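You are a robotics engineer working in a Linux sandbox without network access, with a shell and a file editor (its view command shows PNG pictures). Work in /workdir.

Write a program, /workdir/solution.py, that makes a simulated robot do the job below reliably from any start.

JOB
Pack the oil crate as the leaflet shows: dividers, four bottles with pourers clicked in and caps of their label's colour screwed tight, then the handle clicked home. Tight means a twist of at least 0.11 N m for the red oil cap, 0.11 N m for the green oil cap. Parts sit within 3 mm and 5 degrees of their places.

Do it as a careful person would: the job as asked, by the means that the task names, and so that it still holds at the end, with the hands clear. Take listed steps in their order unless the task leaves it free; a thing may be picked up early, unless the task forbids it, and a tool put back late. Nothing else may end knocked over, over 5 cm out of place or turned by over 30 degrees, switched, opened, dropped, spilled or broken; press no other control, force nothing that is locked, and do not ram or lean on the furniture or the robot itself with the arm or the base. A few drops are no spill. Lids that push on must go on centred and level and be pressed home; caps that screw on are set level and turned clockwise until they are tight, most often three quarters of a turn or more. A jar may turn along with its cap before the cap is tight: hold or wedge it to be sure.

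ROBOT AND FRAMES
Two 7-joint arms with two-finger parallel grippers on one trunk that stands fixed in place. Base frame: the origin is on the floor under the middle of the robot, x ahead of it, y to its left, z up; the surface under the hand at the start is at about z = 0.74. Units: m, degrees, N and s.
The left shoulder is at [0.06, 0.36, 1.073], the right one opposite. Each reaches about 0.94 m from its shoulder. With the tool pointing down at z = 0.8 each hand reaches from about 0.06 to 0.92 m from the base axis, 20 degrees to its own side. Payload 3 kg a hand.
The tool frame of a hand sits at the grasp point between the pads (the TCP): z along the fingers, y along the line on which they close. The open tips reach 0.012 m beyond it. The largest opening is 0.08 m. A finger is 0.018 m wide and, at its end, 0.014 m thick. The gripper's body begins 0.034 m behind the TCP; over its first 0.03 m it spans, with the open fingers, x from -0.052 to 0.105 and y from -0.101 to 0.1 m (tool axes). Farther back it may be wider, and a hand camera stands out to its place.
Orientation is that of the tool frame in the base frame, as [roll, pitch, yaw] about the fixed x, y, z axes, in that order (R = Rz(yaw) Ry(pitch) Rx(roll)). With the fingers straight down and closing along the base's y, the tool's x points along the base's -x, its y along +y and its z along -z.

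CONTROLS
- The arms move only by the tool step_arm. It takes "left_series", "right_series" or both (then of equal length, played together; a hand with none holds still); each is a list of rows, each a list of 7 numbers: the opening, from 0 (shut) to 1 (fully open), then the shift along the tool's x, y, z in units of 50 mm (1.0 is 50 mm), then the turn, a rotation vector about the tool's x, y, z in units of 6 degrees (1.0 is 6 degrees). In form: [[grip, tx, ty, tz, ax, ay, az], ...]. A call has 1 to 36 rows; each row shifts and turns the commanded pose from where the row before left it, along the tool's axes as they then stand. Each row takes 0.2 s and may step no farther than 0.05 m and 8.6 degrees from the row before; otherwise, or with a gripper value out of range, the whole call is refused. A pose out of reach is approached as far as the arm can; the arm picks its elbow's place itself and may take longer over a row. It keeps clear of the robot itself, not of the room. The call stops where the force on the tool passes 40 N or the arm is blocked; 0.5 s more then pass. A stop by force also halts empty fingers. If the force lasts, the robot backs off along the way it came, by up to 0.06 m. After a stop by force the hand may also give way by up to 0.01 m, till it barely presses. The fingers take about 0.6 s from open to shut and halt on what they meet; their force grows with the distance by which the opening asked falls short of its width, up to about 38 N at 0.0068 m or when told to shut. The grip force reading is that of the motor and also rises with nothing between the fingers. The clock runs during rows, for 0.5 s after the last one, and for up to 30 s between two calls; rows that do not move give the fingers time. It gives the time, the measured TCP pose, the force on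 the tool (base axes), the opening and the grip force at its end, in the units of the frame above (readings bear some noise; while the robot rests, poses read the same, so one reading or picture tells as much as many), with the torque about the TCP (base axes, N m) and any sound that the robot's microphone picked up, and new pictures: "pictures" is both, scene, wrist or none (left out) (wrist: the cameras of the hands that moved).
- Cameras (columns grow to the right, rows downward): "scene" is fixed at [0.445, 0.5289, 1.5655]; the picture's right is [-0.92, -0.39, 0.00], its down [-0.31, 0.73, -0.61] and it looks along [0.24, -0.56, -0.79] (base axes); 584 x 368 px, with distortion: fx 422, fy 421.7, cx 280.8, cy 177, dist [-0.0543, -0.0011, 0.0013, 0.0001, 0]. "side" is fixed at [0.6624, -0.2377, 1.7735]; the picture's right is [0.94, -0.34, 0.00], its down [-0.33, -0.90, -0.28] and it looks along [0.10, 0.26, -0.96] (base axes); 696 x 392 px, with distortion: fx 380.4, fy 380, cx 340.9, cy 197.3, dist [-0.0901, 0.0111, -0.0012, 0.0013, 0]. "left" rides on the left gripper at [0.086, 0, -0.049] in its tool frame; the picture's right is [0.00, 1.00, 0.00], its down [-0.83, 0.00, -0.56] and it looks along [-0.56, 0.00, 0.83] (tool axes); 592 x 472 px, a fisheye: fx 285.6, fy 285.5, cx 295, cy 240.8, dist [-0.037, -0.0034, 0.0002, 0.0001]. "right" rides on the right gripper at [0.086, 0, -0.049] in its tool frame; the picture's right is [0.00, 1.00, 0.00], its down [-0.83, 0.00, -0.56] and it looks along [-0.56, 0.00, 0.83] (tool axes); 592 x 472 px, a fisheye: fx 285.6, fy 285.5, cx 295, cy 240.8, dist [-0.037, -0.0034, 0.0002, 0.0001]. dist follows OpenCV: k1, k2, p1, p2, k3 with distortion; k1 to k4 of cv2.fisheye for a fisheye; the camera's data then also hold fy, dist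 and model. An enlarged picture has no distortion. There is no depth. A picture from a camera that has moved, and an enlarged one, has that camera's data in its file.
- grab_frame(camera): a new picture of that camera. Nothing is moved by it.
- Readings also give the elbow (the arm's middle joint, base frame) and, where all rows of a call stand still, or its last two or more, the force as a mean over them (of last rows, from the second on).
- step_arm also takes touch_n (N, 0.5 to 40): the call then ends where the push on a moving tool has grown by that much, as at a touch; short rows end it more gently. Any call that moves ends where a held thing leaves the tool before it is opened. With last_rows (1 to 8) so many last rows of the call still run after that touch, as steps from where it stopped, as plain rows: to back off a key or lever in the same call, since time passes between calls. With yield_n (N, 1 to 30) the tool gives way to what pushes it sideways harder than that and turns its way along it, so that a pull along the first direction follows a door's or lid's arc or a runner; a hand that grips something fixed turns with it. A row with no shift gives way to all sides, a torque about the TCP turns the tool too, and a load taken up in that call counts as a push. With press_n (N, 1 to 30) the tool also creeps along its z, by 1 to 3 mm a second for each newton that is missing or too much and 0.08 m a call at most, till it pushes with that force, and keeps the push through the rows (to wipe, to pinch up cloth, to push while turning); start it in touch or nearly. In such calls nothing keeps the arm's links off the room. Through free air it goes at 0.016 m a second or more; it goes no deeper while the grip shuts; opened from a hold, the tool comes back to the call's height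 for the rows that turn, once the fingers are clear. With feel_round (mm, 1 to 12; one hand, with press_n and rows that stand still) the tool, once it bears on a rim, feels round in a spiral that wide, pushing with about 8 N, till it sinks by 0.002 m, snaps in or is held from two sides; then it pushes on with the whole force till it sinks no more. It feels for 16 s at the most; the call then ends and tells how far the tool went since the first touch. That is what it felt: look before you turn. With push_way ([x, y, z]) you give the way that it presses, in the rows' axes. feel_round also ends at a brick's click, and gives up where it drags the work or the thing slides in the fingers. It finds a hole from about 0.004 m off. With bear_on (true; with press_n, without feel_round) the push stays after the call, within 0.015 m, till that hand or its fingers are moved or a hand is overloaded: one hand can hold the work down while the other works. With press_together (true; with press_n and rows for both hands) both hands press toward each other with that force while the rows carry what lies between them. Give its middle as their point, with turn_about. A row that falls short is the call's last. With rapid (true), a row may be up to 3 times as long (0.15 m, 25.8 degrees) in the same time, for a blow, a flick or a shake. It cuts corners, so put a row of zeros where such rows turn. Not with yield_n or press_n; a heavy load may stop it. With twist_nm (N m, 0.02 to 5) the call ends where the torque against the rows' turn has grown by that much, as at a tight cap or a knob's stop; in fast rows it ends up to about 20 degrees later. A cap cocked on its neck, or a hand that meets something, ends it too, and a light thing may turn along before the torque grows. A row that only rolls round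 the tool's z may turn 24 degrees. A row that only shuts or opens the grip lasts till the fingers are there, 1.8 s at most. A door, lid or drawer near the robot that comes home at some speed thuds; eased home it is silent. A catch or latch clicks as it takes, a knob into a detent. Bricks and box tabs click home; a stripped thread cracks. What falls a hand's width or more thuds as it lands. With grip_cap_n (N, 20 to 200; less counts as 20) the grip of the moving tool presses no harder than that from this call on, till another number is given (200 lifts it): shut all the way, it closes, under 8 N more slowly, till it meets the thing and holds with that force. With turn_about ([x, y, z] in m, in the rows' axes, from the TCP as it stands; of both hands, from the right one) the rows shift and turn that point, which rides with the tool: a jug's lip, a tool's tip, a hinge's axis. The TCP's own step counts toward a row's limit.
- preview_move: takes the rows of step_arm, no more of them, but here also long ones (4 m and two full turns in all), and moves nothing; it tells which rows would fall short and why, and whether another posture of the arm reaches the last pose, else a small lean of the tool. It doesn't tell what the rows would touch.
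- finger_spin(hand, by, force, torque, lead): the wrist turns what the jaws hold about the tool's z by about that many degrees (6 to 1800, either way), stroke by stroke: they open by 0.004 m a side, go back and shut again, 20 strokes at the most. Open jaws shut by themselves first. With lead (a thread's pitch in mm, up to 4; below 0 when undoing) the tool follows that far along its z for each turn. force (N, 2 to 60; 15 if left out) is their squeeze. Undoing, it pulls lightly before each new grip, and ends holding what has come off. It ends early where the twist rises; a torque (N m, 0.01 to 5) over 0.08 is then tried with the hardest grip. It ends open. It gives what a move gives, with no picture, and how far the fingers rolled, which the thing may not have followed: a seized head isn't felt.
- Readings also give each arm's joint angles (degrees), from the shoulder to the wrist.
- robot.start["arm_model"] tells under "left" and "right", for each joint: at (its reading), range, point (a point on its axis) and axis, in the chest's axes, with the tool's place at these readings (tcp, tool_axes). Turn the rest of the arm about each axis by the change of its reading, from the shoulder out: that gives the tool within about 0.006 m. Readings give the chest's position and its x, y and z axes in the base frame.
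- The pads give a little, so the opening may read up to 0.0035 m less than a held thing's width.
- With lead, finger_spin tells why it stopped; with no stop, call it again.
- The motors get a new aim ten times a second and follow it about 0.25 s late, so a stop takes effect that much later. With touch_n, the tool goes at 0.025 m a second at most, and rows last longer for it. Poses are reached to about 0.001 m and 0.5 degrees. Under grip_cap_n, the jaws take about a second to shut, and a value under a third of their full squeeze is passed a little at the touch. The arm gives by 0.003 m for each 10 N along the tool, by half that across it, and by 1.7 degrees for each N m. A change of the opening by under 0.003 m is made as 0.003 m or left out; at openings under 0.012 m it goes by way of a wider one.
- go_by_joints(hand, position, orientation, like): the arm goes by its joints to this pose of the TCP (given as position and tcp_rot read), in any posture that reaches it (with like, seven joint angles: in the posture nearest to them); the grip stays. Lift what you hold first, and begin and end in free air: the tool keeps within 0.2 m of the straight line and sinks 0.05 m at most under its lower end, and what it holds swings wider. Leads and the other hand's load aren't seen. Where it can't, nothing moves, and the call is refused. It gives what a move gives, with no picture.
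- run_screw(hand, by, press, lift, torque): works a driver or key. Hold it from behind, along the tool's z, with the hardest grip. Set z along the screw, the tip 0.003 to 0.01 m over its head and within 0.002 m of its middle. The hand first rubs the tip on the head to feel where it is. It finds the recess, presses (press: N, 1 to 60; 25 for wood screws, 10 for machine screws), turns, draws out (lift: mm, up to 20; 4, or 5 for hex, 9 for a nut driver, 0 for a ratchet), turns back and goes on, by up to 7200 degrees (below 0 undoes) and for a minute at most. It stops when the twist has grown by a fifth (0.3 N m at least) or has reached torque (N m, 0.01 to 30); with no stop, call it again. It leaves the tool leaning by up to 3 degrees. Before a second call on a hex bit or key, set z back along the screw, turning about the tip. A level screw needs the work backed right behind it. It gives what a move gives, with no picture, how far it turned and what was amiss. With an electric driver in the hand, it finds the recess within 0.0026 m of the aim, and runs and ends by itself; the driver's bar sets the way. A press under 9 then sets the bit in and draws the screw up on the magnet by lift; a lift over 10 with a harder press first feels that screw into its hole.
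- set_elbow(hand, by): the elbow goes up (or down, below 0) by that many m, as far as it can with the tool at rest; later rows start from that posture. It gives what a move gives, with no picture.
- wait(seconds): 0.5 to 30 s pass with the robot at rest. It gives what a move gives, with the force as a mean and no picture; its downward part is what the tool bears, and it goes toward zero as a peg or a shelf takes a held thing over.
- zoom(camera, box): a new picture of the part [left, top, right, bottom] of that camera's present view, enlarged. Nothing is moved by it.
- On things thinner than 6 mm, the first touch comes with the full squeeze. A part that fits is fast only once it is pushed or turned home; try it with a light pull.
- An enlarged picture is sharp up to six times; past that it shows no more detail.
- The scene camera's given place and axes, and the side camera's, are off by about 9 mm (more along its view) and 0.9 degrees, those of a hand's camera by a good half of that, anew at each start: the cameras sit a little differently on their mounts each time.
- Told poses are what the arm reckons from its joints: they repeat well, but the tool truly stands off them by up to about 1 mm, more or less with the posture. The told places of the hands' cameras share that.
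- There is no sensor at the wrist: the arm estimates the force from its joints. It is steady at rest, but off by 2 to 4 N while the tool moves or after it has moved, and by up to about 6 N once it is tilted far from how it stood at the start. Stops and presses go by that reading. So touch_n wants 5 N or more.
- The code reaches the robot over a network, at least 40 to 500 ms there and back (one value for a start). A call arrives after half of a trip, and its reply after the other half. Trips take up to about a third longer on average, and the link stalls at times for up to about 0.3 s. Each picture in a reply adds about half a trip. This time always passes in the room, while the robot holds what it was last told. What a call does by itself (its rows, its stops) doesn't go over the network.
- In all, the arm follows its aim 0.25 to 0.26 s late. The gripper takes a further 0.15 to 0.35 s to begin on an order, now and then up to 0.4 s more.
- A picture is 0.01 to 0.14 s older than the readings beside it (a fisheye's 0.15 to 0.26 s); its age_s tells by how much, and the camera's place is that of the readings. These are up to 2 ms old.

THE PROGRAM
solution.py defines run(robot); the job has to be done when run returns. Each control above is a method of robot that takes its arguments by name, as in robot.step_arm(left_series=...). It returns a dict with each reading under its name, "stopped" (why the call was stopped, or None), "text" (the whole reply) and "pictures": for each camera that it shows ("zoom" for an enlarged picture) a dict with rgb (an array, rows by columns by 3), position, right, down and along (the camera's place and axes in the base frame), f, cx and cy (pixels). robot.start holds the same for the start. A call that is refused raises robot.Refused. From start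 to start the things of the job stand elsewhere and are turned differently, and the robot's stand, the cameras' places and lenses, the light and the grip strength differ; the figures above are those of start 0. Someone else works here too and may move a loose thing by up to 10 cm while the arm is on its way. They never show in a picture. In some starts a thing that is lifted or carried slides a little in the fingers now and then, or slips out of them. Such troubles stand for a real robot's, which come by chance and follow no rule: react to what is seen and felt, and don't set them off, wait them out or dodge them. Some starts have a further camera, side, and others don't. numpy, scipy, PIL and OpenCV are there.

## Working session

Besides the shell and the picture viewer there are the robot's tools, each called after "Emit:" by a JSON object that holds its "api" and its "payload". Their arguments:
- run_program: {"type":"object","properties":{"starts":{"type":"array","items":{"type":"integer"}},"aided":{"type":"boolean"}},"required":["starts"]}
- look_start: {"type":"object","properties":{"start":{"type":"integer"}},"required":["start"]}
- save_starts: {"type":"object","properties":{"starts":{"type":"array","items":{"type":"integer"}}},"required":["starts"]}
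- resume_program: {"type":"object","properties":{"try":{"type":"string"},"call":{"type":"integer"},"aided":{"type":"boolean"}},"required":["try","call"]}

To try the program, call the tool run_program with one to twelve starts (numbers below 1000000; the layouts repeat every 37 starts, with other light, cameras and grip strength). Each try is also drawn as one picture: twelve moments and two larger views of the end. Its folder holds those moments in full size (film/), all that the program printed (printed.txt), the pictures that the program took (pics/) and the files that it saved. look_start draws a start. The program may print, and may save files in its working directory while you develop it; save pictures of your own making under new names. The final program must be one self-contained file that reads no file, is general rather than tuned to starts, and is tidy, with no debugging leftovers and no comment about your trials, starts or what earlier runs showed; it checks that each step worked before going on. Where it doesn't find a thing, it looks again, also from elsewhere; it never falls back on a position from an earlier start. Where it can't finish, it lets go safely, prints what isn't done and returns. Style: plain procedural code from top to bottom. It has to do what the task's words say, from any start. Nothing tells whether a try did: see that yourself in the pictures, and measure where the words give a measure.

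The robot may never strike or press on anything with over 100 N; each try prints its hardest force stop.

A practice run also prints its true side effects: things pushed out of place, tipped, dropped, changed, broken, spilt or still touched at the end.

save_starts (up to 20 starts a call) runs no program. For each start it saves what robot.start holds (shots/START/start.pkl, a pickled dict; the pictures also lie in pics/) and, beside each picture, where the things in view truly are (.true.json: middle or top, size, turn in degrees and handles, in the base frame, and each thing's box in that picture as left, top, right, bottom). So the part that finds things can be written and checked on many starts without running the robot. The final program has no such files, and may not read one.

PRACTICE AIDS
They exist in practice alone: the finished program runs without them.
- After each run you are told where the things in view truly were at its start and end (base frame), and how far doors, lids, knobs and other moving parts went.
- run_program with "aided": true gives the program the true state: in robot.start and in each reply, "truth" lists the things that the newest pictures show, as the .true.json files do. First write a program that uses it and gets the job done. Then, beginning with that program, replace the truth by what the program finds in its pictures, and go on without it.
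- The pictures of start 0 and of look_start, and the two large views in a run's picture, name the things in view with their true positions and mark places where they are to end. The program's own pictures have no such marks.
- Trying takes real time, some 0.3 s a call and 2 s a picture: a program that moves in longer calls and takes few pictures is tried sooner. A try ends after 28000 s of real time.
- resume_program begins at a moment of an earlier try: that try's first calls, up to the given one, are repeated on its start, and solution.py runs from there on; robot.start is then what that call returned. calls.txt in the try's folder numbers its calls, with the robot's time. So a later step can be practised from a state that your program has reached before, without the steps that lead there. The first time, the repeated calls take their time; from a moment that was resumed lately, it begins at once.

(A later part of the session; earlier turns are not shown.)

```bash
cd /workdir && cat src/h_look.py src/f_arm.py
```

```text
# ---------------------------------------------------------------- keeping track of things

# Poses of the right hand for looking over the table (x, y, yaw, lean); the left hand mirrors them.
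SURVEY = [(0.66, -0.34, -75, (0, 0, 0)), (0.60, -0.32, 0, (0, 15, 0)), (0.80, -0.32, 0, (0, -12, 0)),
          (0.70, -0.28, 80, (15, 0, 0)), (0.76, -0.32, 170, (0, 0, 0))]

# How far a held thing is searched for, and how far it is likely to have slid: shifts and turns in the tool's axes.
# A held divider is seen only edge-on, which tells too little.
GRIP_RANGES = {"bottle": (0, 0, 0.003, 3, 8, 6), "pourer": (0.003, 0, 0.002, 0, 12, 0), "cap": (0.003, 0, 0, 0, 10, 0),
               "handle": (0.006, 0, 0, 8, 5, 0), "pinch": (0.006, 0, 0.003, 8, 10, 0)}
GRIP_SPREADS = {"bottle": (0.001, 0.0003, 0.001, 1, 2, 3), "pourer": (0.001, 0.0003, 0.001, 1, 3, 0),
                "cap": (0.001, 0.0003, 0.0002, 1, 3, 0), "handle": (0.002, 0.0003, 0.001, 4, 2, 0.5),
                "pinch": (0.003, 0.0005, 0.002, 3, 4, 1)}


def survey(attempt):
    """Pictures of the table from both hands; each further attempt takes them from other places."""
    aside = 0.06 * heading(137 * attempt) * (attempt > 0)
    views = []
    for x, y, yaw, lean in SURVEY:
        goals = {"right": tool_pose(vec(x, y, 1.03) + aside, yaw, lean),
                 "left": tool_pose(vec(x, -0.14 - y, 1.03) + aside, -yaw, vec(*lean) * (-1, 1, 1))}
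        series = {hand: rows_through(hand, [within_reach(hand, goals[hand])], 0.045) + still(hand, 2) for hand in HANDS}
        pictures = play(series, "wrist")["pictures"]
        views += [view_from(hand, pictures[hand]) for hand in HANDS]
    return views


def parent_of(seat):
    return seat.below.part if seat.below else world.crate


def seat_pose(seat):
    return parent_of(seat).pose @ seat.pose


def cloud_in(seat):
    return apply(seat_pose(seat), SHAPES[seat.kind].cloud)


def open_seats():
    """The seats of the present step that still need work."""
    seats = [seat for seat in world.seats if not seat.done]
    return [seat for seat in seats if seat.stage == seats[0].stage]


def loose_things():
    return [thing for thing in world.things if thing is not world.crate and not thing.seat]


def relocate(thing, pose):
    """Notes a thing's new pose, and that of all that is packed in it."""
    change = pose @ inverse(thing.pose)
    for other in world.things:
        if other.seat and parent_of(other.seat) is thing:
            relocate(other, change @ other.pose)
    thing.pose = pose


def forget(thing):
    world.things.remove(thing)
    if thing.seat:
        thing.seat.part = None


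def put_on_level(thing):
    """Sets the height of a loose thing by the surface on which it rests."""
    points = cloud_of(thing)
    lowest = points[:, 2].min()
    gap = level_at(points[points[:, 2] < lowest + 0.002].mean(0)) - lowest
    if abs(gap) < (0.01 if is_round(thing) or slant_of(thing.pose) < 12 else 0.004):
        relocate(thing, shifted(thing.pose, gap * UP))


def locate(thing, views, shift, turn, rise, least=FAIR_FIT):
    """Measures a resting thing anew close to where it was; tells whether it is there."""
    pose, quality = fit_resting(thing, views, shift, turn, rise)
    if quality < CLEAR_FIT[family(thing)] and not thing.seat:
        wider = fit_resting(thing, views, 2.5 * shift, 2.5 * turn, rise)
        pose, quality = max((pose, quality + 0.03), wider, key=lambda fit: fit[1])
    if quality > least[family(thing)]:
        relocate(thing, pose)
    return quality > least[family(thing)]


def check_crate(view):
    if not locate(world.crate, [view], 0.006, 4, 0.001):
        raise Trouble("the crate isn't where it was")


def measure_grip(thing, views, sort=None):
    """Measures how a thing sits in the fingers; tells whether it was seen."""
    sort, before = sort or family(thing), thing.grip
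    ranges, spreads = vec(*GRIP_RANGES[sort]), vec(*GRIP_SPREADS[sort])

    def fit_from(slip):
        thing.grip = slip @ before
        grip, quality, count = fit_pose(thing, views, ranges, spreads, np.eye(4))
        return quality * min(1, count / 20), grip

    quality, grip = fit_from(np.eye(4))
    if quality < max(0.56, CLEAR_FIT[family(thing)]):
        ranges[2], spreads[[0, 2]] = 0.003, 0.002
        asides = [0] if ranges[0] else span(0.005, 0.005)
        slips = [frame((aside, 0, sunk), (0, pitch, 0))
                 for aside, sunk, pitch in grid(asides, 0.005 + span(0.01, 0.005), span(14, 14))]
        quality, grip = max([(quality + 0.1, grip), *map(fit_from, slips)], key=lambda fit: fit[0])
    thing.grip = grip if quality > 0.45 else before
    thing.pose = tool_of(thing.holder) @ thing.grip
    return quality > 0.45


def calibrate(views):
    """Finds out how the hand cameras sit and see, and finds the crate on the way."""
    own = {hand: [view for view in views if view.hand == hand] for hand in HANDS}
    for hand in HANDS:
        calibrate_on_fingers(hand, own[hand])
        measure_wood(hand, own[hand])
    if find_missing(views, "crate"):
        world.crate = world.things[0]
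        for hand in HANDS:
            calibrate_on_crate(hand, own[hand])


def find_crate_again(views):
    """Looks for a crate that has been moved, with all that is in it; tells whether it was found."""
    crate, things = world.crate, world.things
    world.things = [thing for thing in things if thing.holder]
    found = find_missing(views, "crate")
    world.things = things
    if found:
        turn = wrap(yaw_of(found[0].pose) - yaw_of(crate.pose), 180)
        relocate(crate, upright(*found[0].pose[:3, 3], yaw_of(crate.pose) + turn))
    return bool(found) and locate(crate, nearest_views(crate, views, 4), 0.004, 3, 0.002)


def has_strayed(hand, limit=60):
    """Tells of an empty arm whether its elbow has wandered far from the usual posture, in which it reads truest."""
    return abs(world.reading[hand + "_joint angles"][2]) > limit and not held_by(hand)


def send_home(hand):
    home = tool_pose(HOME[hand], 0)
    play({hand: rows_through(hand, route(hand, home))})
    if has_strayed(hand, 25) and tool_of(hand)[2, 3] > 1.02:
        with suppress(world.robot.Refused):
            call("go_by_joints", hand=hand, position=list(HOME[hand]), orientation=[180, 0, 180], like=USUAL_POSTURE)
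    if not is_at(hand, home, 0.01, 5):
        move(hand, *route(hand, home))


def make_way_for(hand):
    for either in HANDS:
        if has_strayed(either) or either in world.busy - {hand}:
            send_home(either)
    world.busy = {hand}


def close_view(hand, place, turn):
    """A picture from as close over a place as there is room, with the wrist turned this far from its middle."""
    poses = [within_reach(hand, tool_pose(place + rise * UP, middle_yaw(hand, place) + turn))
             for rise in np.arange(0.06, 0.25, 0.02)]
    points = obstacles()[0]
    clear = (pose for pose in poses if gaps_to_hand(apply(inverse(pose), points), FULL_OPENING).min() > 0.02)
    return look(hand, *route(hand, next(clear, poses[-1])))


def inspect(thing, earlier_views=()):
    """Looks closely at how a thing rests near its place: from two sides, then from others till it is made out."""
    place = middle_of(thing)
    hand, area = "left" if place[1] > -0.05 else "right", area_around(place, 0.06 + SHAPES[thing.kind].high[2] / 2)
    make_way_for(hand)
    world.opening[hand] = FULL_OPENING
    for turns in ((-50, 50), (115, 15), (-15, -115)):
        views = [close_view(hand, place, turn) for turn in turns]
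        forget(thing)
        if is_round(thing):
            found = find_missing(views, thing.kind, area)
        else:
            found = accept(fallen_fits([*views, *earlier_views], thing.kind, area, [thing.pose]), GOOD_FIT)
        if found:
            put_on_level(found[0])
            return
        world.things.append(thing)
    forget(thing)
    raise Trouble(f"the {thing.kind} can't be made out")


def find_in_seat(seat, views):
    """Looks whether a missing part has dropped into this seat."""
    thing, fits = Thing(seat.kind, None, seat=seat), []
    for height in (0, 0.005, 0.01, 0.015):
        thing.pose = shifted(seat_pose(seat), height * UP)
        fits.append(fit_resting(thing, nearest_views(thing, views, 4), 0.002, 2, 0.003))
    thing.pose, quality = max(fits, key=lambda fit: fit[1])
    if quality > GOOD_FIT[family(thing)]:
        seat.part = thing
        world.things.append(thing)


def hangs_cocked(divider, views):
    """Looks whether a divider in truth hangs with one end on the crate's rim; if so, it counts as loose there."""
    seated, fits = divider.pose, []
    seated_quality = fit_resting(divider, views, 0.004, 4, 0.003)[1]
    for pitch in span(30, 10):
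        aslant = turned_in_place("divider", seat_pose(divider.seat), (0, pitch, 0))
        divider.pose = shifted(aslant, (0.058 - 0.001 * abs(pitch)) * UP)
        pivot = divider.pose @ frame(SHAPES["divider"].middle)
        fits.append(fit_pose(divider, views, (0.008, 0, 0.008, 0, 6, 0), (0.005, 0.001, 0.005, 1, 5, 1), pivot))
    divider.pose, quality, _ = max(fits, key=lambda fit: fit[1])
    if quality < seated_quality + 0.1:
        divider.pose = seated
        return False
    divider.seat.part, divider.seat = None, None
    return True


def tell_dividers_apart(views):
    """Settles which way up the standing dividers are; where their slots hardly show, as the open seats want them."""
    dividers = [thing for thing in loose_things() if thing.kind == "divider" and slant_of(thing.pose) < 20]
    wanted = {tilt_of(seat.pose) > 90 for seat in world.seats if seat.kind == "divider" and not seat.part}
    fits = []
    for divider in dividers:
        fits.append([])
        for pose in (divider.pose, turned_in_place("divider", divider.pose, (180, 0, 0))):
            divider.pose = pose
            fits[-1].append(fit_resting(divider, nearest_views(divider, views, 8), 0, 0))

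    def merit(choice):
        return sum(quality for _, quality in choice) + 0.05 * len(wanted & {tilt_of(pose) > 90 for pose, _ in choice})

    for divider, (pose, _) in zip(dividers, max(product(*fits), key=merit)):
        divider.pose = pose


def take_stock(views):
    """Brings the list of things up to date; returns the kinds that are still missing."""
    world.trays = find_trays(views, cells_of(AREA)) or world.trays
    if not (locate(world.crate, nearest_views(world.crate, views, 4), 0.008, 8, 0.002) or find_crate_again(views)):
        return ["crate"]
    unsure = []
    for thing in world.things:
        if thing is not world.crate and not (thing.seat and thing.seat.done):
            least = FAIR_FIT if thing.seat else CLEAR_FIT
            if not locate(thing, nearest_views(thing, views, 4), 0.008, 8, 0.002, least):
                unsure.append(thing)
    for thing in unsure:
        forget(thing)
    for seat in open_seats():
        if not seat.part and missing_count(seat.kind):
            find_in_seat(seat, views)
    for kind in COUNTS:
        find_missing(views, kind, hints=[thing.pose for thing in unsure + world.dropped[-1:] if thing.kind == kind])
    tell_dividers_apart(views)
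    for thing in world.things:
        if not thing.seat:
            put_on_level(thing)
    return [kind for kind in COUNTS if missing_count(kind)]


def look_over_table():
    for hand in HANDS:
        world.opening[hand] = FULL_OPENING
        lift(hand, max(0, 1.03 - tool_of(hand)[2, 3]))
    for hand in filter(has_strayed, HANDS):
        send_home(hand)
    world.busy = set(HANDS)
    for attempt in range(4):
        views = survey(attempt)
        if not world.crate:
            calibrate(views)
        missing = take_stock(views) if world.crate else ["crate"]
        if not missing:
            break
    else:
        raise Trouble("can't find: " + ", ".join(missing))
    if not world.stands:
        world.stands = [(thing.pose.copy(), *STANDS[thing.kind]) for thing in world.things if thing.kind in STANDS]
    map_table(views)
    for thing in list(world.things):
        leans = not is_round(thing) and slant_of(thing.pose) > (12 if thing.kind == "divider" else 0.1)
        if not thing.seat and (is_toppled(thing) or leans):
            inspect(thing, views)


# ---------------------------------------------------------------- moving the arms

HOME = {"left": (0.45, 0.45, 1.08), "right": (0.45, -0.45, 1.08)}
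USUAL_POSTURE = [0, -25, 0, 144, 0, 62, 0]
SIDE = {"left": 1, "right": -1}
OTHER = {"left": "right", "right": "left"}
FINGERS_DOWN = frame(turn=(0, 180, 0))
FULL_OPENING = 0.08


class Trouble(Exception):
    """A step went wrong; a fresh look at the table may show how to go on."""


def tool_of(hand):
    pose = frame(world.reading[hand + "_position"])
    pose[:3, :3] = Rotation.from_euler("xyz", world.reading[hand + "_tcp_rot"], degrees=True).as_matrix()
    return pose


def width_of(hand):
    return world.reading[hand + "_gripper_width"]


def held_by(hand):
    return next((thing for thing in world.things if thing.holder == hand), None)


def ended_early(reply):
    return reply["stopped"] or "out of reach" in reply["text"]


def call(control, **arguments):
    """Uses one of the robot's controls, keeps its readings, and notices when a held thing is gone."""
    reply = getattr(world.robot, control)(**arguments)
    world.reading.update(reply)
    for hand in HANDS:
        moved = hand + "_series" in arguments or arguments.get("hand") == hand
        if moved and (ended_early(reply) or "press_n" in arguments or control != "step_arm"):
            world.aim[hand] = tool_of(hand)
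    for hand in HANDS:
        thing = held_by(hand)
        if thing:
            relocate(thing, tool_of(hand) @ thing.grip)
            if width_of(hand) < 0.5 * world.held_width[hand]:
                thing.holder = None
                if thing is not world.crate:
                    forget(thing)
                    world.dropped.append(Thing(thing.kind, thing.origin))
                raise Trouble(f"the {thing.kind} slipped out of the {hand} hand")
    return reply


def tool_pose(place, yaw, lean=(0, 0, 0)):
    """At yaw 0 the fingers close along y with the camera toward the robot; lean is a level rotation vector."""
    return frame(place, lean) @ upright(0, 0, 0, yaw) @ FINGERS_DOWN


def middle_yaw(hand, place):
    """The yaw at which the wrist's last joint is in the middle of its range."""
    return bearing(place - SHOULDER[hand]) - 45 * SIDE[hand]


def angles_of(hand, pose):
    """Yaw and lean of a tool pose; a yaw opposite the middle one counts to the side to which the wrist is wound."""
    wound = SIDE[hand] * (world.reading[hand + "_joint angles"][6] + 45)
    lean, middle = turn_between(-UP, pose[:3, 2]), middle_yaw(hand, pose[:3, 3]) + 0.18 * wound
    return middle + wrap(yaw_of(frame(turn=-lean) @ pose @ FINGERS_DOWN) - middle), lean


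def spare_reach(hand, pose):
    """How much farther from the shoulder the wrist could be."""
    along = pose[:3, 2]
    flange = pose[:3, 3] - 0.207 * along - SHOULDER[hand]
    return 0.719 - np.hypot(flange @ along, np.linalg.norm(np.cross(flange, along)) - 0.088)


def from_shoulders(places):
    """Level distances from the left shoulder and from the right."""
    return np.array([np.linalg.norm(places[..., :2] - SHOULDER[hand][:2], axis=-1) for hand in HANDS])


def steps_between(hand, start, goal, stride):
    (yaw, lean), (last_yaw, last_lean) = angles_of(hand, start), angles_of(hand, goal)
    way = goal[:3, 3] - start[:3, 3]
    count = int(max(np.linalg.norm(way) / stride, (abs(last_yaw - yaw) + np.linalg.norm(last_lean - lean)) / 8)) + 1
    return [tool_pose(start[:3, 3] + part * way, yaw + part * (last_yaw - yaw), lean + part * (last_lean - lean))
            for part in np.arange(1, count + 1) / count]


def still(hand, count):
    return [[world.opening[hand] / FULL_OPENING, 0, 0, 0, 0, 0, 0]] * count


def turning(hand, step, count):
    """Rows that each roll the tool by so many degrees, clockwise as it looks along its fingers."""
    return [[world.opening[hand] / FULL_OPENING, 0, 0, 0, 0, 0, step / 6]] * count


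def rows_along(hand, poses):
    steps = [inverse(last) @ pose for last, pose in zip([world.aim[hand]] + poses, poses)]
    return [[float(value) for value in (world.opening[hand] / FULL_OPENING, *step[:3, 3] / 0.05, *turn_of(step) / 6)]
            for step in steps]


def poses_through(hand, goals, stride):
    """Steps that lead from the present aim through the poses, with a pause at each corner."""
    poses = []
    for goal in goals:
        poses += poses[-1:] + steps_between(hand, poses[-1] if poses else world.aim[hand], goal, stride)
    return poses


def rows_through(hand, goals, stride=0.04):
    return rows_along(hand, poses_through(hand, goals, stride))


def play(series, pictures="none", **options):
    """Plays rows for one hand or both; returns the last reply."""
    count = max(map(len, series.values()))
    for first in range(0, count, 36):
        parts = {hand: (rows + still(hand, count))[:count][first:first + 36] for hand, rows in series.items()}
        for hand, rows in parts.items():
            for row in np.array(rows):
                world.aim[hand] = world.aim[hand] @ frame(0.05 * row[1:4], 6 * row[4:])
        reply = call("step_arm", **{hand + "_series": rows for hand, rows in parts.items()}, **options,
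                     pictures=pictures if first + 36 >= count else "none")
        if reply["stopped"] and not options:
            raise Trouble(f"the arm was stopped: {reply['stopped']}")
        if ended_early(reply):
            break
    return reply


def is_at(hand, goal, place_within, turn_within):
    miss = inverse(tool_of(hand)) @ goal
    return abs(miss[:3, 3]).max() < place_within and abs(turn_of(miss)).max() < turn_within


def move(hand, *goals, stride=0.04, pictures="none"):
    """Moves through the poses and makes sure that the last one is reached.

    Rows are relative, so the aim kept here is drawn halfway toward the reading each time, lest it drift.
    """
    for attempt in range(3):
        reply = play({hand: rows_through(hand, goals, stride) + still(hand, 2 * (pictures != "none"))}, pictures)
        if not goals or is_at(hand, goals[-1], 0.0025, 1.2):
            drift = inverse(world.aim[hand]) @ tool_of(hand)
            world.aim[hand] = world.aim[hand] @ frame(drift[:3, 3] / 2, turn_of(drift) / 2)
            return reply
        world.aim[hand] = tool_of(hand)
        goals = route_down(hand, goals[-1])[attempt:]
    raise Trouble(f"the {hand} arm doesn't reach its aim")


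def move_exactly(hand, goal):
    for _ in range(4):
        move(hand, goal)
        if is_at(hand, goal, 0.0006, 0.35):
            break


def can_reach(hand, *goals):
    poses = poses_through(hand, goals, 0.04)
    rows = rows_along(hand, poses[::-(len(poses) // 36 + 1)][::-1])
    return "short" not in world.robot.preview_move(**{hand + "_series": rows})["text"]


def feel(hand, by, force):
    """Moves slowly till something is touched; tells whether it was."""
    return bool(play({hand: rows_through(hand, [shifted(world.aim[hand], by)], 0.004)}, touch_n=force)["stopped"])


def lift(hand, height):
    play({hand: rows_through(hand, [shifted(world.aim[hand], height * UP)], 0.02)})


def is_held_up(hand):
    return tool_of(hand)[2, 3] - world.aim[hand][2, 3] > 0.0016


def wiggle(hand):
    """Slides the tool round in a small level spiral and back to its middle."""
    spiral = [shifted(world.aim[hand], 0.000125 * k * heading(40 * k)) for k in (*range(4, 25), 12, 0)]
    play({hand: rows_along(hand, spiral)})


def set_opening(hand, opening):
    world.opening[hand] = min(opening, FULL_OPENING)
    play({hand: still(hand, 1)})


def view_from(hand, picture):
    return make_view(hand, picture, world.reading[hand + "_position"], width_of(hand))


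def look(hand, *goals):
    """Moves through the poses, if any, and takes a picture at rest."""
    return view_from(hand, move(hand, *goals, pictures="wrist")["pictures"][hand])


def enlarge(view, points):
    """A new, enlarged picture of these points from where the view was taken."""
    spots, size = project(view, points), vec(*view.image.shape[1::-1])
    half = np.clip(np.ptp(spots, axis=0).max() / 2 + 12, 140, 200)
    middle = np.clip((spots.min(0) + spots.max(0)) / 2, half, size - half)
    box = [int(value) for value in (*(middle - half), *(middle + half))]
    return view_from(view.hand, call("zoom", camera=view.hand, box=box)["pictures"]["zoom"])
```

```bash
cd /workdir && cat src/d_find.py; cat dev/x16.py; cat dev/hook.py
```

```text
# ---------------------------------------------------------------- finding things

CELL = 0.002
AREA = ((0.38, 1.08), (-0.78, 0.62))

# For each kind, the usual ways for it to rest: its turn, the period of its yaw, and telling cuts (height, tint).
RESTS = {
    "crate": [((0, 0, 0), 180, [(0.057, "pine"), (0.05, "brass")])],
    "red bottle": [((0, 0, 0), 180, [(0.124, "glass"), (0.045, "red")])],
    "green bottle": [((0, 0, 0), 180, [(0.124, "glass"), (0.045, "green")])],
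    "handle": [((0, 0, 0), 180, [(0.15, "walnut"), (0.11, "walnut"), (0.06, "walnut")]),
               ((180, 0, 0), 180, [(0.15, "walnut"), (0.1, "walnut"), (0.01, "walnut")]),
               ((0, 90, 0), 360, [(0.129, "walnut"), (0.08, "walnut"), (0.003, "walnut")]),
               ((90, 0, 0), 360, [(0.009, "walnut")])],
    "divider": [((roll, 0, 0), 180, [(0.052, "pine"), (0.035, "pine")]) for roll in (0, 180)],
    "red cap": [((0, 0, 0), 0, [(0.026, "red")]), ((0, 90, 0), 360, [(0.016, "red")])],
    "green cap": [((0, 0, 0), 0, [(0.026, "green")]), ((0, 90, 0), 360, [(0.016, "green")])],
    "pourer": [((0, tilt, 0), 360 * (tilt > 0), [(0.0105, "white")]) for tilt in (0, 64, 90, 112)],
}
COUNTS = {"crate": 1, "red bottle": 2, "green bottle": 2, "handle": 1, "divider": 2,
          "red cap": 2, "green cap": 2, "pourer": 4}

# The quality of a fit from which on a thing counts as still there, as newly found, and as needing no better fit.
FAIR_FIT = {"crate": 0.45, "bottle": 0.33, "handle": 0.35, "divider": 0.38, "cap": 0.38, "pourer": 0.4}
GOOD_FIT = {"crate": 0.45, "bottle": 0.35, "handle": 0.48, "divider": 0.5, "cap": 0.55, "pourer": 0.55}
CLEAR_FIT = {"crate": 0.72, "bottle": 0.45, "handle": 0.55, "divider": 0.65, "cap": 0.7, "pourer": 0.7}


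def family(thing):
    return thing.kind.split()[-1]


def middle_of(thing):
    return apply(thing.pose, SHAPES[thing.kind].middle)


def cloud_of(thing):
    return apply(thing.pose, SHAPES[thing.kind].cloud)


def resting(kind, turn):
    """The pose of a kind that rests on z = 0 with this turn, its middle over the origin."""
    pose = frame(turn=turn)
    middle = apply(pose, SHAPES[kind].middle)
    return shifted(pose, (-middle[0], -middle[1], -apply(pose, SHAPES[kind].cloud)[:, 2].min()))


def cells_of(area):
    xs, ys = [np.arange(low, high, CELL) for low, high in area]
    return grid(xs, ys, [0.0]).reshape(len(xs), len(ys), 3)


def layer(views, cells, tint, height):
    """The mean likeness to a tint over the views in a level cut through the room, and the weight of those views."""
    total, weights = np.zeros(cells.shape[:2], np.float32), np.zeros(cells.shape[:2], np.float32)
    coarse = cells[::4, ::4] + height * UP

    def spread_out(values):
        to_fine = np.array([[0.25, 0, 0], [0, 0.25, 0]])
        return cv2.warpAffine(values.astype(np.float32), to_fine, total.shape[::-1],
                              flags=cv2.INTER_LINEAR | cv2.WARP_INVERSE_MAP, borderMode=cv2.BORDER_REPLICATE)

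    for view in views:
        rays = apply(inverse(view.tool), coarse) - world.mount[view.hand][:3, 3]
        spots = project(view, coarse)
        clear = in_picture(view, spots) & (rays[..., 2] > -0.85 * rays[..., 0])
        weight = spread_out(clear / (1 + (np.linalg.norm(rays, axis=-1) / 0.4) ** 4))
        total += weight * cv2.remap(tint_map(view, tint), spread_out(spots), None, cv2.INTER_LINEAR)
        weights += weight
    return total / (weights + 0.1), weights


def stencil(kind, pose, height, tint):
    """A kernel that favours the tint in a cut through the thing, and disfavours it round about."""
    model = SHAPES[kind]
    reach = span(np.linalg.norm(model.high - model.low) / 2 + 0.016, CELL)
    points = apply(inverse(pose), grid(reach, reach, [height]))
    inside, solid = np.zeros(len(points), bool), np.zeros(len(points), bool)
    for part in model.solids:
        within = depth_in(part, points) > 0
        solid |= within
        inside |= within & (part.tint == tint)
    inside, solid = [mask.reshape(len(reach), -1).astype(np.uint8) for mask in (inside, solid)]
    if kind == "crate":
        solid = cv2.morphologyEx(solid, cv2.MORPH_CLOSE, np.ones((55, 55), np.uint8), borderValue=0)
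    distance = cv2.distanceTransform(1 - solid, cv2.DIST_L2, 3) * CELL
    around = (distance > 0.005) & (distance < 0.014)
    return (inside / inside.sum() - 0.8 * around / around.sum()).astype(np.float32)


def guesses(kind, views, area, limit):
    """Likely poses of a kind, grouped by place, best first."""
    cells = cells_of(area)
    maps = []
    for turn, period, cuts in RESTS[kind]:
        rest = resting(kind, turn)
        layers = [(layer(views, cells, tint, TABLE + 0.003 + height)[0], stencil(kind, rest, height, tint))
                  for height, tint in cuts]
        yaws = np.arange(0, period, 6 if kind in ("crate", "divider", "handle") else 20) if period else [0]
        best, best_yaw = np.full(cells.shape[:2], -1.0), np.zeros(cells.shape[:2])
        for yaw in yaws:
            score = 0
            for likeness, kernel in layers:
                spin = cv2.getRotationMatrix2D(((len(kernel) - 1) / 2,) * 2, float(yaw), 1)
                match = cv2.filter2D(likeness, -1, cv2.warpAffine(kernel, spin, kernel.shape))
                score = score + np.log(np.maximum(match, 0) + 0.05)
            score = np.exp(score / len(layers)) - 0.05
            best_yaw[score > best] = yaw
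            best = np.maximum(best, score)
        maps.append((rest, best, best_yaw))
    behind_trays = cells[..., 0] > max((tray[0, 3] + TRAY_HALF[0] + 0.01 for tray in world.trays), default=np.inf)
    one_place = {"handle": 0.06, "crate": 0.03, "divider": 0.03}.get(kind, 0.016)
    for _ in range(limit):
        overall = np.max([best for _, best, _ in maps], axis=0)
        top = np.unravel_index((overall * np.where(behind_trays, 0.3, 1)).argmax(), overall.shape)
        if overall[top] < 0.08:
            return
        near = np.linalg.norm(cells - cells[top], axis=2) < one_place
        poses = []
        for rest, best, best_yaw in maps:
            peak = np.unravel_index((best * near).argmax(), near.shape)
            if best[peak] > 0.6 * overall[top]:
                poses.append(upright(*cells[peak][:2], level_at(cells[peak]), best_yaw[peak]) @ rest)
            best[near] = 0
        yield poses


def is_round(thing):
    return family(thing) in ("cap", "pourer")


def nearest_views(thing, views, count):
    points = cloud_of(thing)[::7]
    merit = [in_sight(view, points, thing).mean() * view.focal[0]
             / np.linalg.norm(camera_of(view)[:3, 3] - middle_of(thing)) for view in views]
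    return [views[k] for k in np.argsort(merit)[::-1][:count] if merit[k] > 0.3 * max(merit)]


def fit_resting(thing, views, shift, turn, rise=0.002):
    """Fits a thing that rests on a level surface; returns its pose and the quality of the fit."""
    slant = slant_of(thing.pose)
    turn = 0 if is_round(thing) and slant < 10 else turn
    sway = 6 if thing.kind == "divider" and slant < 20 and not thing.seat else 0
    pivot = upright(*middle_of(thing) - (0.022 * UP if sway else 0), yaw_of(thing.pose))
    ranges, spreads = (shift, shift, 0, sway * (len(views) < 3), 0, turn), (0.005, 0.005, rise, sway / 3, 0, turn)
    pose, quality, count = fit_pose(thing, views, ranges, spreads, pivot)
    return pose, quality * min(1, count / 30)


def is_inside_another(thing):
    core = middle_of(thing) + 0.5 * (cloud_of(thing) - middle_of(thing))
    return any((depth_in(SHAPES[other.kind].hull, apply(inverse(other.pose), core)) > 0).mean() > 0.25
               for other in world.things)


def turned_in_place(kind, pose, turn):
    """The pose after a turn about the thing's middle, in its own axes."""
    return pose @ frame(SHAPES[kind].middle, turn) @ frame(-SHAPES[kind].middle)


def look_alikes(kind, pose):
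    """The poses that a guess can't tell from its own."""
    if "bottle" in kind:
        turns = [(0, 0, 45), (0, 0, 90), (0, 0, 135)]
    elif slant_of(pose) > 20:
        turns = [180 * pose[2, :3]]
    else:
        turns = [(180, 0, 0)] * (kind.split()[-1] in ("cap", "pourer", "handle"))
    return [pose] + [turned_in_place(kind, pose, turn) for turn in turns]


def judge(kind, poses, views):
    """Fits each guess at one place, and returns the best as a thing with the quality of its fit."""
    best, best_quality = None, -1
    for pose in poses:
        thing = Thing(kind, pose)
        if is_inside_another(thing):
            continue
        turn = 8 if kind in ("crate", "divider", "handle") else 25
        thing.pose, quality = fit_resting(thing, nearest_views(thing, views, 4), 0.008, turn)
        quality += 0.04 * (tilt_of(pose) < 10 and is_round(thing))
        if quality > best_quality and not is_inside_another(thing):
            best, best_quality = thing, quality
    return best, best_quality


def resting_fits(views, kind, area, hints):
    """Things of a kind that rest in a usual way, or as hinted, each with the quality of its fit."""
    for pose in hints:
        yield judge(kind, [pose], views)
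    for poses in guesses(kind, views, area, 2 * missing_count(kind) + 5):
        yield judge(kind, [alike for pose in poses for alike in look_alikes(kind, pose)], views)


def unexplained(view, tints):
    """A copy of the view in which the known things speak neither for these tints nor much against them."""
    maps = {tint: tint_map(view, tint).copy() for tint in tints}
    for thing in world.things:
        for solid in SHAPES[thing.kind].solids:
            spots = project(view, apply(pose_in(thing, view), solid.corners))
            for likeness in maps.values():
                cv2.fillConvexPoly(likeness, cv2.convexHull(spots.astype(np.int32)), 0.25)
    return amended(view, maps=maps)


def likely_places(views, model, area, limit):
    """Places above the table where a patch of the model's main tint stands out, best first."""
    cells, heights = cells_of(area), TABLE + np.arange(0.005, 0.13, 0.01)
    patch = (min(12, int(model.high[2] / 2 / CELL)),) * 2
    layers = [layer(views, cells, model.main_tint, height)[0] for height in heights]
    merit = np.array([cv2.blur(cut, patch) - 0.8 * cv2.blur(cut, (6 * patch[0],) * 2) for cut in layers])
    for _ in range(limit):
        level, *top = np.unravel_index(merit.argmax(), merit.shape)
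        yield cells[tuple(top)] + heights[level] * UP
        merit[:, np.linalg.norm(cells - cells[tuple(top)], axis=2) < 0.06] = -1


def silhouette_scores(model, views, poses, gap):
    """For many poses at once: how well the tints show just inside the model's contours, and not just outside."""
    pick = np.flatnonzero(model.tints != "any")[::len(model.points) // (150 if model.smooth.any() else 60)]
    points, faces = model.points[pick], [face[pick] for face in model.faces]
    outward = gap * sum(faces) / np.linalg.norm(sum(faces), axis=1)[:, None]
    sides = [np.c_[points + side * outward, np.ones(len(points))].astype(np.float32) for side in (-1, 1)]
    scores = []
    for view in views:
        seen = (inverse(camera_of(view)) @ poses)[:, :3].astype(np.float32)
        eyes = -np.einsum("nij,ni->nj", seen[:, :, :3], seen[:, :, 3])
        first, second = [eyes @ face.T > (points * face).sum(1) for face in faces]
        for tint, likeness in view.maps.items():
            rows, columns = np.nonzero((first != second) & (model.tints[pick] == tint))
            spots = [pixels(view, (side @ seen.swapaxes(1, 2))[rows, columns])[:, ::-1] for side in sides]
            last = np.array(likeness.shape) - 1
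            inner, outer = [likeness[tuple(np.rint(spot).astype(int).clip(0, last).T)] for spot in spots]
            total = np.bincount(rows, inner * (1 - 0.8 * outer), len(poses))
            scores.append(total / (np.bincount(rows, minlength=len(poses)) + 1))
    lowest = (poses[:, 2, :3] @ model.cloud[::5].T).min(1) + poses[:, 2, 3]
    return np.mean(scores, axis=0) * ramp(lowest - TABLE, -0.02, -0.003)


def breed_pose(model, views, place):
    """The best pose of a model at a place and its score, bred from random ones by ever smaller changes."""
    dice, count, brood = np.random.default_rng(0), 6000, 20
    points = model.points[model.tints == model.main_tint]
    anchors = points.mean(0) + 0.8 * dice.random((count, 1)) ** 2 * (dice.choice(points, count) - points.mean(0))
    turns = Rotation.from_quat(dice.normal(size=(count, 4)))
    poses = frames(dice.normal(place, 0.008, (count, 3)) - turns.apply(anchors), turns)
    scores = silhouette_scores(model, views, poses, 0.007)
    for kept, spread in zip((200, 120, 80, 60, 40, 30, 20, 20), np.geomspace(1, 0.2, 8)):
        poses = np.repeat(poses[np.argsort(-scores)[:kept]], brood, axis=0)
        changes = spread * dice.normal(size=(len(poses), 6))
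        changes[::brood] = 0
        nudges = frames(model.middle + 0.006 * changes[:, :3], Rotation.from_rotvec(0.2 * changes[:, 3:]))
        poses = poses @ nudges @ frame(-model.middle)
        scores = silhouette_scores(model, views, poses, 0.002 + 0.005 * spread)
        best = scores.reshape(kept, brood).argmax(1) + brood * np.arange(kept)
        poses, scores = poses[best], scores[best]
    return poses[scores.argmax()], scores.max()


def fit_freely(thing, views):
    """Fits a thing that may lie or lean in any way; returns the quality of the fit, less a handicap."""
    spin = 0 if is_round(thing) else 1
    wide = [(0.016, 0.016, 0.016, 0, 0, 0), (0, 0, 0, 14, 8, 12)] if thing.kind == "handle" else []
    for ranges in wide + [(0.005, 0.005, 0.005, 0, 0, 0), (0, 0, 0, 8, 8, 12 * spin), (0,) * 6]:
        pivot = thing.pose @ frame(SHAPES[thing.kind].middle)
        thing.pose, quality, count = fit_pose(thing, views, ranges, (0.005, 0.005, 0.005, 5, 5, 5 * spin), pivot)
    return quality * min(1, count / 30) - 0.06


def is_supported(thing):
    """Tells whether a thing lies on the table or on a known thing, and not in the air."""
    points = cloud_of(thing)
    others = cKDTree(np.vstack([cloud_of(other) for other in world.things]))
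    return points[:, 2].min() < TABLE + 0.022 or others.query(points)[0].min() < 0.008


def best_of(rated, count):
    return [item for item, _ in sorted(rated, key=lambda both: -both[1])[:count]]


def fallen_fits(views, kind, area, hints):
    """Things of a kind that lie or lean in any way, or about as hinted, each with the quality of its fit."""
    model = SHAPES[kind]
    masked = [unexplained(view, set(model.tints) - {"any"}) for view in views]
    bred = [breed_pose(model, nearest_views(Thing(kind, frame(place - model.middle)), masked, 5) or masked, place)
            for place in likely_places(masked, model, area, 8)]
    poses = list(hints)
    for pose in best_of(bred, 3):
        poses += look_alikes(kind, pose) if "bottle" in kind else [pose, turned_in_place(kind, pose, (180, 0, 0))]
    for pose in poses:
        thing = Thing(kind, pose)
        yield thing, fit_freely(thing, nearest_views(thing, views, 5)) * is_supported(thing)


def area_around(place, reach):
    return [(middle - reach, middle + reach) for middle in place[:2]]


def missing_count(kind):
    return COUNTS[kind] - sum(thing.kind == kind for thing in world.things)


def accept(fits, least):
    """Adds the best of the fits to the known things, as far as such things are missing; returns those added."""
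    known = len(world.things)
    for thing, quality in sorted(fits, key=lambda fit: -fit[1]):
        if thing and quality > least[family(thing)] and missing_count(thing.kind) and not is_inside_another(thing):
            world.things.append(thing)
    return world.things[known:]


def find_missing(views, kind, area=AREA, hints=()):
    """Looks in the views for the things of a kind that aren't known; adds and returns those found.

    A big part that fits a usual rest only fairly may in truth have fallen, so the better fit decides.
    """
    known, fits = len(world.things), []
    for fit in resting_fits(views, kind, area, hints) if missing_count(kind) else ():
        fits.append(fit)
        accept([fit], CLEAR_FIT)
        if not missing_count(kind):
            break
    if kind.split()[-1] in ("cap", "pourer"):
        accept(fits, GOOD_FIT)
    if missing_count(kind) and kind != "crate":
        near_misses = [(thing.pose, quality) for thing, quality in fits if thing and thing not in world.things]
        fits += fallen_fits(views, kind, area, [*hints, *best_of(near_misses, 3)])
    accept(fits, GOOD_FIT)
    return world.things[known:]
_pd=push_down
def push_down(hand,goal,within,wiggles=5):
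    if not getattr(DEV,'once',0):
        DEV.once=1
        for _ in range(3):
            if _pd(hand,goal,within,5) or height_over(hand,goal)<.021: break
        return True
    return _pd(hand,goal,within,wiggles)
# ======== dev hook ========
import pickle,copy,time,traceback,base64
np.set_printoptions(linewidth=220,suppress=True,precision=2)
DEV=SimpleNamespace(n=0,truth={},fits=[],stop=globals().get('STOP_STAGE',9),last=None,t0=time.process_time(),aided=False,events=[],qs=[])
KINDS={'oil gift crate':'crate','slotted divider':'divider','sesame oil bottle':'red bottle','perilla oil bottle':'green bottle','oil pourer':'pourer','red oil cap':'red cap','green oil cap':'green cap','crate handle':'handle'}
def log(*a):
    with open('log.txt','a') as f: print('%d %.0fs'%(DEV.n,world.reading.get('clock',0)),*a,file=f)
def extra(r): return [l[:150].replace('hand out of reach, approached as far as the arm can','SHORT') for l in r['text'].split('\n') if 'out of reach' in l or not l.startswith(('clock','left_','right_','chest','left joints','right joints','left ','right ','stops so far'))]
def nearest_truth(kind,p):
    c=[t for t in (DEV.last or []) if KINDS.get(t['name'])==kind]
    return min(c,key=lambda t:np.linalg.norm(t['centre']-p)) if c else None
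def err(thing):
    t=nearest_truth(thing.kind,middle_of(thing))
    if not t: return ''
    return 'err %s yaw %.1f tilt %.1f/%s'%(((middle_of(thing)-t['centre'])*1e3).round(1),0 if is_round(thing) else wrap(yaw_of(thing.pose)-t['yaw'],180),tilt_of(thing.pose),t['tilt'])
class Spy:
    def __init__(s,r): s.r=r;s.start=r.start;s.Refused=r.Refused
    def __getattr__(s,name):
        def f(**k):
            r=getattr(s.r,name)(**k);DEV.n+=1
            if r.get('pictures'):
                for c,p in r['pictures'].items(): p['ref']=(int(p['rgb'][::7,::7].astype(int).sum()),c)
                if 'truth' in r and name!='zoom': DEV.last=r['truth']
            DEV.text=r.get('text','')
            if name!='preview_move':
                h='left' if 'left_series' in k or k.get('hand')=='left' else 'right'
                e=extra(r);o={a:b for a,b in k.items() if 'series' not in a and a not in('pictures','camera','box')}
                if (e or o) and h+'_position' in r: world.reading['clock']=r['clock'];log('   ',h[0],name if name!='step_arm' else '',o,r[h+'_position'],r[h+'_tcp_rot'],'F',r[h+'_wrist_force'],'w',r[h+'_gripper_width'],*(['T',r[h+'_torque']] if 'twist_nm' in k or name=='finger_spin' else []),[x.replace('the force on the tool changed by as much as was asked','TOUCH').split('; the commanded')[0] for x in e])
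            return r
        return f
_make_view=make_view
def make_view(hand,picture,place,width):
    v=_make_view(hand,picture,place,width);v.ref=(picture.get('ref'),hand,list(place),width);return v
def snapshot(): return copy.deepcopy({k:(v if k!='things' else v) for k,v in vars(world).items() if k not in('robot','reading')})
def plain(o,memo):
    if id(o) in memo: return memo[id(o)]
    if isinstance(o,(Thing,SimpleNamespace)):
        n=memo[id(o)]=SimpleNamespace();n.__dict__.update({k:plain(v,memo) for k,v in vars(o).items()});n.is_thing=isinstance(o,Thing);return n
    if isinstance(o,list): return [plain(x,memo) for x in o]
    if isinstance(o,dict): return {k:plain(v,memo) for k,v in o.items()}
    return o.copy() if isinstance(o,(np.ndarray,set)) else o
def unplain(o,memo):
    if id(o) in memo: return memo[id(o)]
    if isinstance(o,SimpleNamespace):
        n=memo[id(o)]=Thing(None,None) if o.is_thing else SimpleNamespace();n.__dict__.update({k:unplain(v,memo) for k,v in vars(o).items() if k!='is_thing'});return n
    if isinstance(o,list): return [unplain(x,memo) for x in o]
    if isinstance(o,dict): return {k:unplain(v,memo) for k,v in o.items()}
    return o
def state(light=False): return plain({k:v for k,v in vars(world).items() if k not in(('robot','reading','room','fixtures') if light else ('robot','reading'))},{})
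_fit_pose=fit_pose
def fit_pose(thing,views,ranges,spreads,pivot=None):
    r=_fit_pose(thing,views,ranges,spreads,pivot);DEV.q=r[1:];DEV.qs.append(r[1:])
    if thing in world.things and len(views)<=2 and len(DEV.qs)<3:
        with open('fits.pkl','ab') as f: pickle.dump(dict(n=DEV.n,world=state(True),i=world.things.index(thing),views=[v.ref for v in views],args=(ranges,spreads,pivot),result=r,truth=DEV.last),f)
    return r
_locate=locate
def locate(thing,views,*a,**k):
    p=thing.pose.copy();DEV.q=(0,0);DEV.qs=[];ok=_locate(thing,views,*a,**k)
    if len(views)<=2 or not ok: log('  locate',thing.kind,ok,'q %.2f n %d'%max(DEV.qs),'moved',((thing.pose[:3,3]-p[:3,3])*1e3).round(1),err(thing))
    return ok
_measure_grip=measure_grip
def measure_grip(thing,views,*a):
    g=thing.grip.copy();DEV.qs=[];ok=_measure_grip(thing,views,*a);c=thing.grip@inverse(g)
    log('  grip',thing.kind,ok,'q %.2f n %d'%DEV.qs[0],*(['wide %.2f'%max(DEV.qs[1:])[0]] if DEV.qs[1:] else []),'change',(c[:3,3]*1e3).round(1),turn_of(c).round(1),err(thing));return ok
_take=take
def take(plan):
    y,l=angles_of(plan.hand,plan.pick);y2,l2=angles_of(plan.hand,plan.put)
    log('TAKE',plan.hand,plan.thing.kind,plan.pick[:3,3].round(3).tolist(),'yaw %.0f lean %.0f'%(y,np.linalg.norm(l)),'->',getattr(plan,'seat',None) and 'seat' or 'table',plan.put[:3,3].round(3).tolist(),'yaw %.0f lean %.0f cost %.1f'%(y2,np.linalg.norm(l2),plan.cost))
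    _take(plan);log('  width',width_of(plan.hand),'J',plan.hand[0],world.reading[plan.hand+'_joint angles'])
_ease=ease_in
def ease_in(hand,goal,entry,within):
    DEV.w=[];ok=_ease(hand,goal,entry,within);log('  EASE',held_by(hand).kind,ok,'h %.1f'%(height_over(hand,goal)*1e3),'J',hand[0],world.reading[hand+'_joint angles'],'wiggles',DEV.w);return ok
_home=is_home
def is_home(hand,seat):
    ok=_home(hand,seat)
    if not seat.part: log('  COCKED');return ok
    c=nearest_truth('crate',middle_of(world.crate));log('  HOME',seat.kind,ok,((middle_of(seat.part)-apply(seat_pose(seat),SHAPES[seat.kind].middle))*1e3).round(1),c and (c['centre'][:2],c['yaw']));return ok
_wiggle=wiggle
def wiggle(hand):
    z=tool_of(hand)[2,3];_wiggle(hand);DEV.w.append('%.4f>%.1f'%(z,(z-tool_of(hand)[2,3])*1e3))
_inspect=inspect
def inspect(thing,*a):
    DEV.qs=[];_inspect(thing,*a);t=world.things[-1];log('INSPECT',t.kind,middle_of(t).round(3).tolist(),'q %.2f'%max(DEV.qs)[0],err(t))
_can=can_reach
def can_reach(hand,*g):
    r=_can(hand,*g)
    if not r: log('  cannot reach',DEV.text[:200])
    return r
_stock=take_stock
def take_stock(views):
    m=_stock(views);log('STOCK missing',m,[(t.kind,middle_of(t).round(3).tolist(),round(tilt_of(t.pose))) for t in world.things if not t.seat and (5<tilt_of(t.pose)<175+9*is_round(t) or abs(cloud_of(t)[:,2].min()-level_at(middle_of(t)))>.002)]);return m
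_Tinit=Trouble.__init__
DEV.troubles=0
def _ti(s,m): _Tinit(s,m);log('TROUBLE',m);DEV.troubles+=1
Trouble.__init__=_ti
class Stop(BaseException): pass
_work_on=work_on
def work_on(seats):
    pickle.dump(state(),open('state%04d.pkl'%DEV.n,'wb'));log('STATE stage',seats[0].stage,'cpu %.0f'%(time.process_time()-DEV.t0))
    if seats[0].stage>=DEV.stop or DEV.troubles>=globals().get('MAXT',9): raise Stop()
    _work_on(seats)
_begin=begin
def begin(robot):
    _begin(robot)
    if globals().get('RESUME'):
        DEV.n=RESUME[0];vars(world).update(unplain(pickle.loads(base64.b64decode(RESUME[1])),{}))
        world.failed_picks=getattr(world,'failed_picks',[]);world.dropped=getattr(world,'dropped',[])
        for x in world.seats: x.done=getattr(x,'done',bool(x.part));x.by_feel=getattr(x,'by_feel',False)
        real=look_over_table;g=globals()
        def once(): g['look_over_table']=real
        if not globals().get('RELOOK'): g['look_over_table']=once
        else: world.aim={h:tool_of(h) for h in HANDS}
def verdict(robot):
    T={}
    for c in ('scene','side','left','right'):
        try: r=robot.grab_frame(camera=c)
        except Exception: continue
        for t in r.get('truth',[]): T[t['name'],tuple(t['centre'])]=t
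    T=list(T.values());C=[t for t in T if t['name']=='oil gift crate']
    if not C: return
    back=inverse(upright(*C[0]['centre'][:2],.74,C[0]['yaw']));out=[]
    Z={'divider':36,'bottle':72,'pourer':138.5,'cap':139,'handle':116}
    for t in T:
        k=KINDS.get(t['name'],t['name']);f=k.split()[-1]
        if f not in Z: continue
        p=apply(back,t['centre'])*1e3;e=np.r_[abs(p[:2])-(27.25 if f in('bottle','pourer','cap') else 0),p[2]-Z[f]]
        y=0 if f in('cap','pourer') else wrap(t['yaw']-C[0]['yaw'],90 if f=='divider' else 180)
        if abs(e).max()>2.4 or abs(y)>3.5 or 2.5<t['tilt']<177.5: out.append('%s %s y%.0f t%s'%(k,e.round(0),y,t['tilt']) if abs(e).max()<25 else k+' OUT')
    log('VERDICT',len(T),out);print('VERDICT',len(T),out if len(out)<5 else len(out))
_run=run
def run(robot):
    robot=Spy(robot);DEV.last=robot.start.get('truth')
    try: _run(robot)
    except Stop: pass
    except Exception: log(traceback.format_exc());print(traceback.format_exc()[-600:])
    if 'truth' in robot.start: verdict(robot)
_call=call
DEV.seen={}
def call(control,**k):
    r=_call(control,**k)
    if 'truth' in r and r.get('pictures') and control!='zoom':
        for t in world.things:
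            x=nearest_truth(t.kind,middle_of(t))
            if x and not t.seat and 0.012<np.linalg.norm(x['centre']-middle_of(t))<.13 and DEV.seen.get(id(t))!=tuple(x['centre']) and (t.holder or not any(np.linalg.norm(x['centre']-middle_of(o))<.008 for o in world.things)):
                DEV.seen[id(t)]=tuple(x['centre']);log('TRUTH',t.kind,t.holder,'off by',((x['centre']-middle_of(t))*1e3).round(),'tilt',x['tilt'])
    return r
_pass_on=pass_on
def pass_on(plan):
    log('PASS',plan.thing.kind,'by',plan.passing.hand,'w %.1f'%(width_of(plan.passing.hand)*1e3));_pass_on(plan)
_plan_slide=plan_slide
def plan_slide(thing):
    p=_plan_slide(thing);log('SLIDE',thing.kind,p and ((p.way*1e3).round(),round(float(p.cost),1),[b.kind for b in p.blockers]));return p
_drag=drag_crate
def drag_crate():
    p=world.crate.pose;r=_drag();log('DRAG',r,((world.crate.pose-p)[:2,3]*1e3).round(),'turn %.0f'%wrap(yaw_of(world.crate.pose)-yaw_of(p)));return r
```

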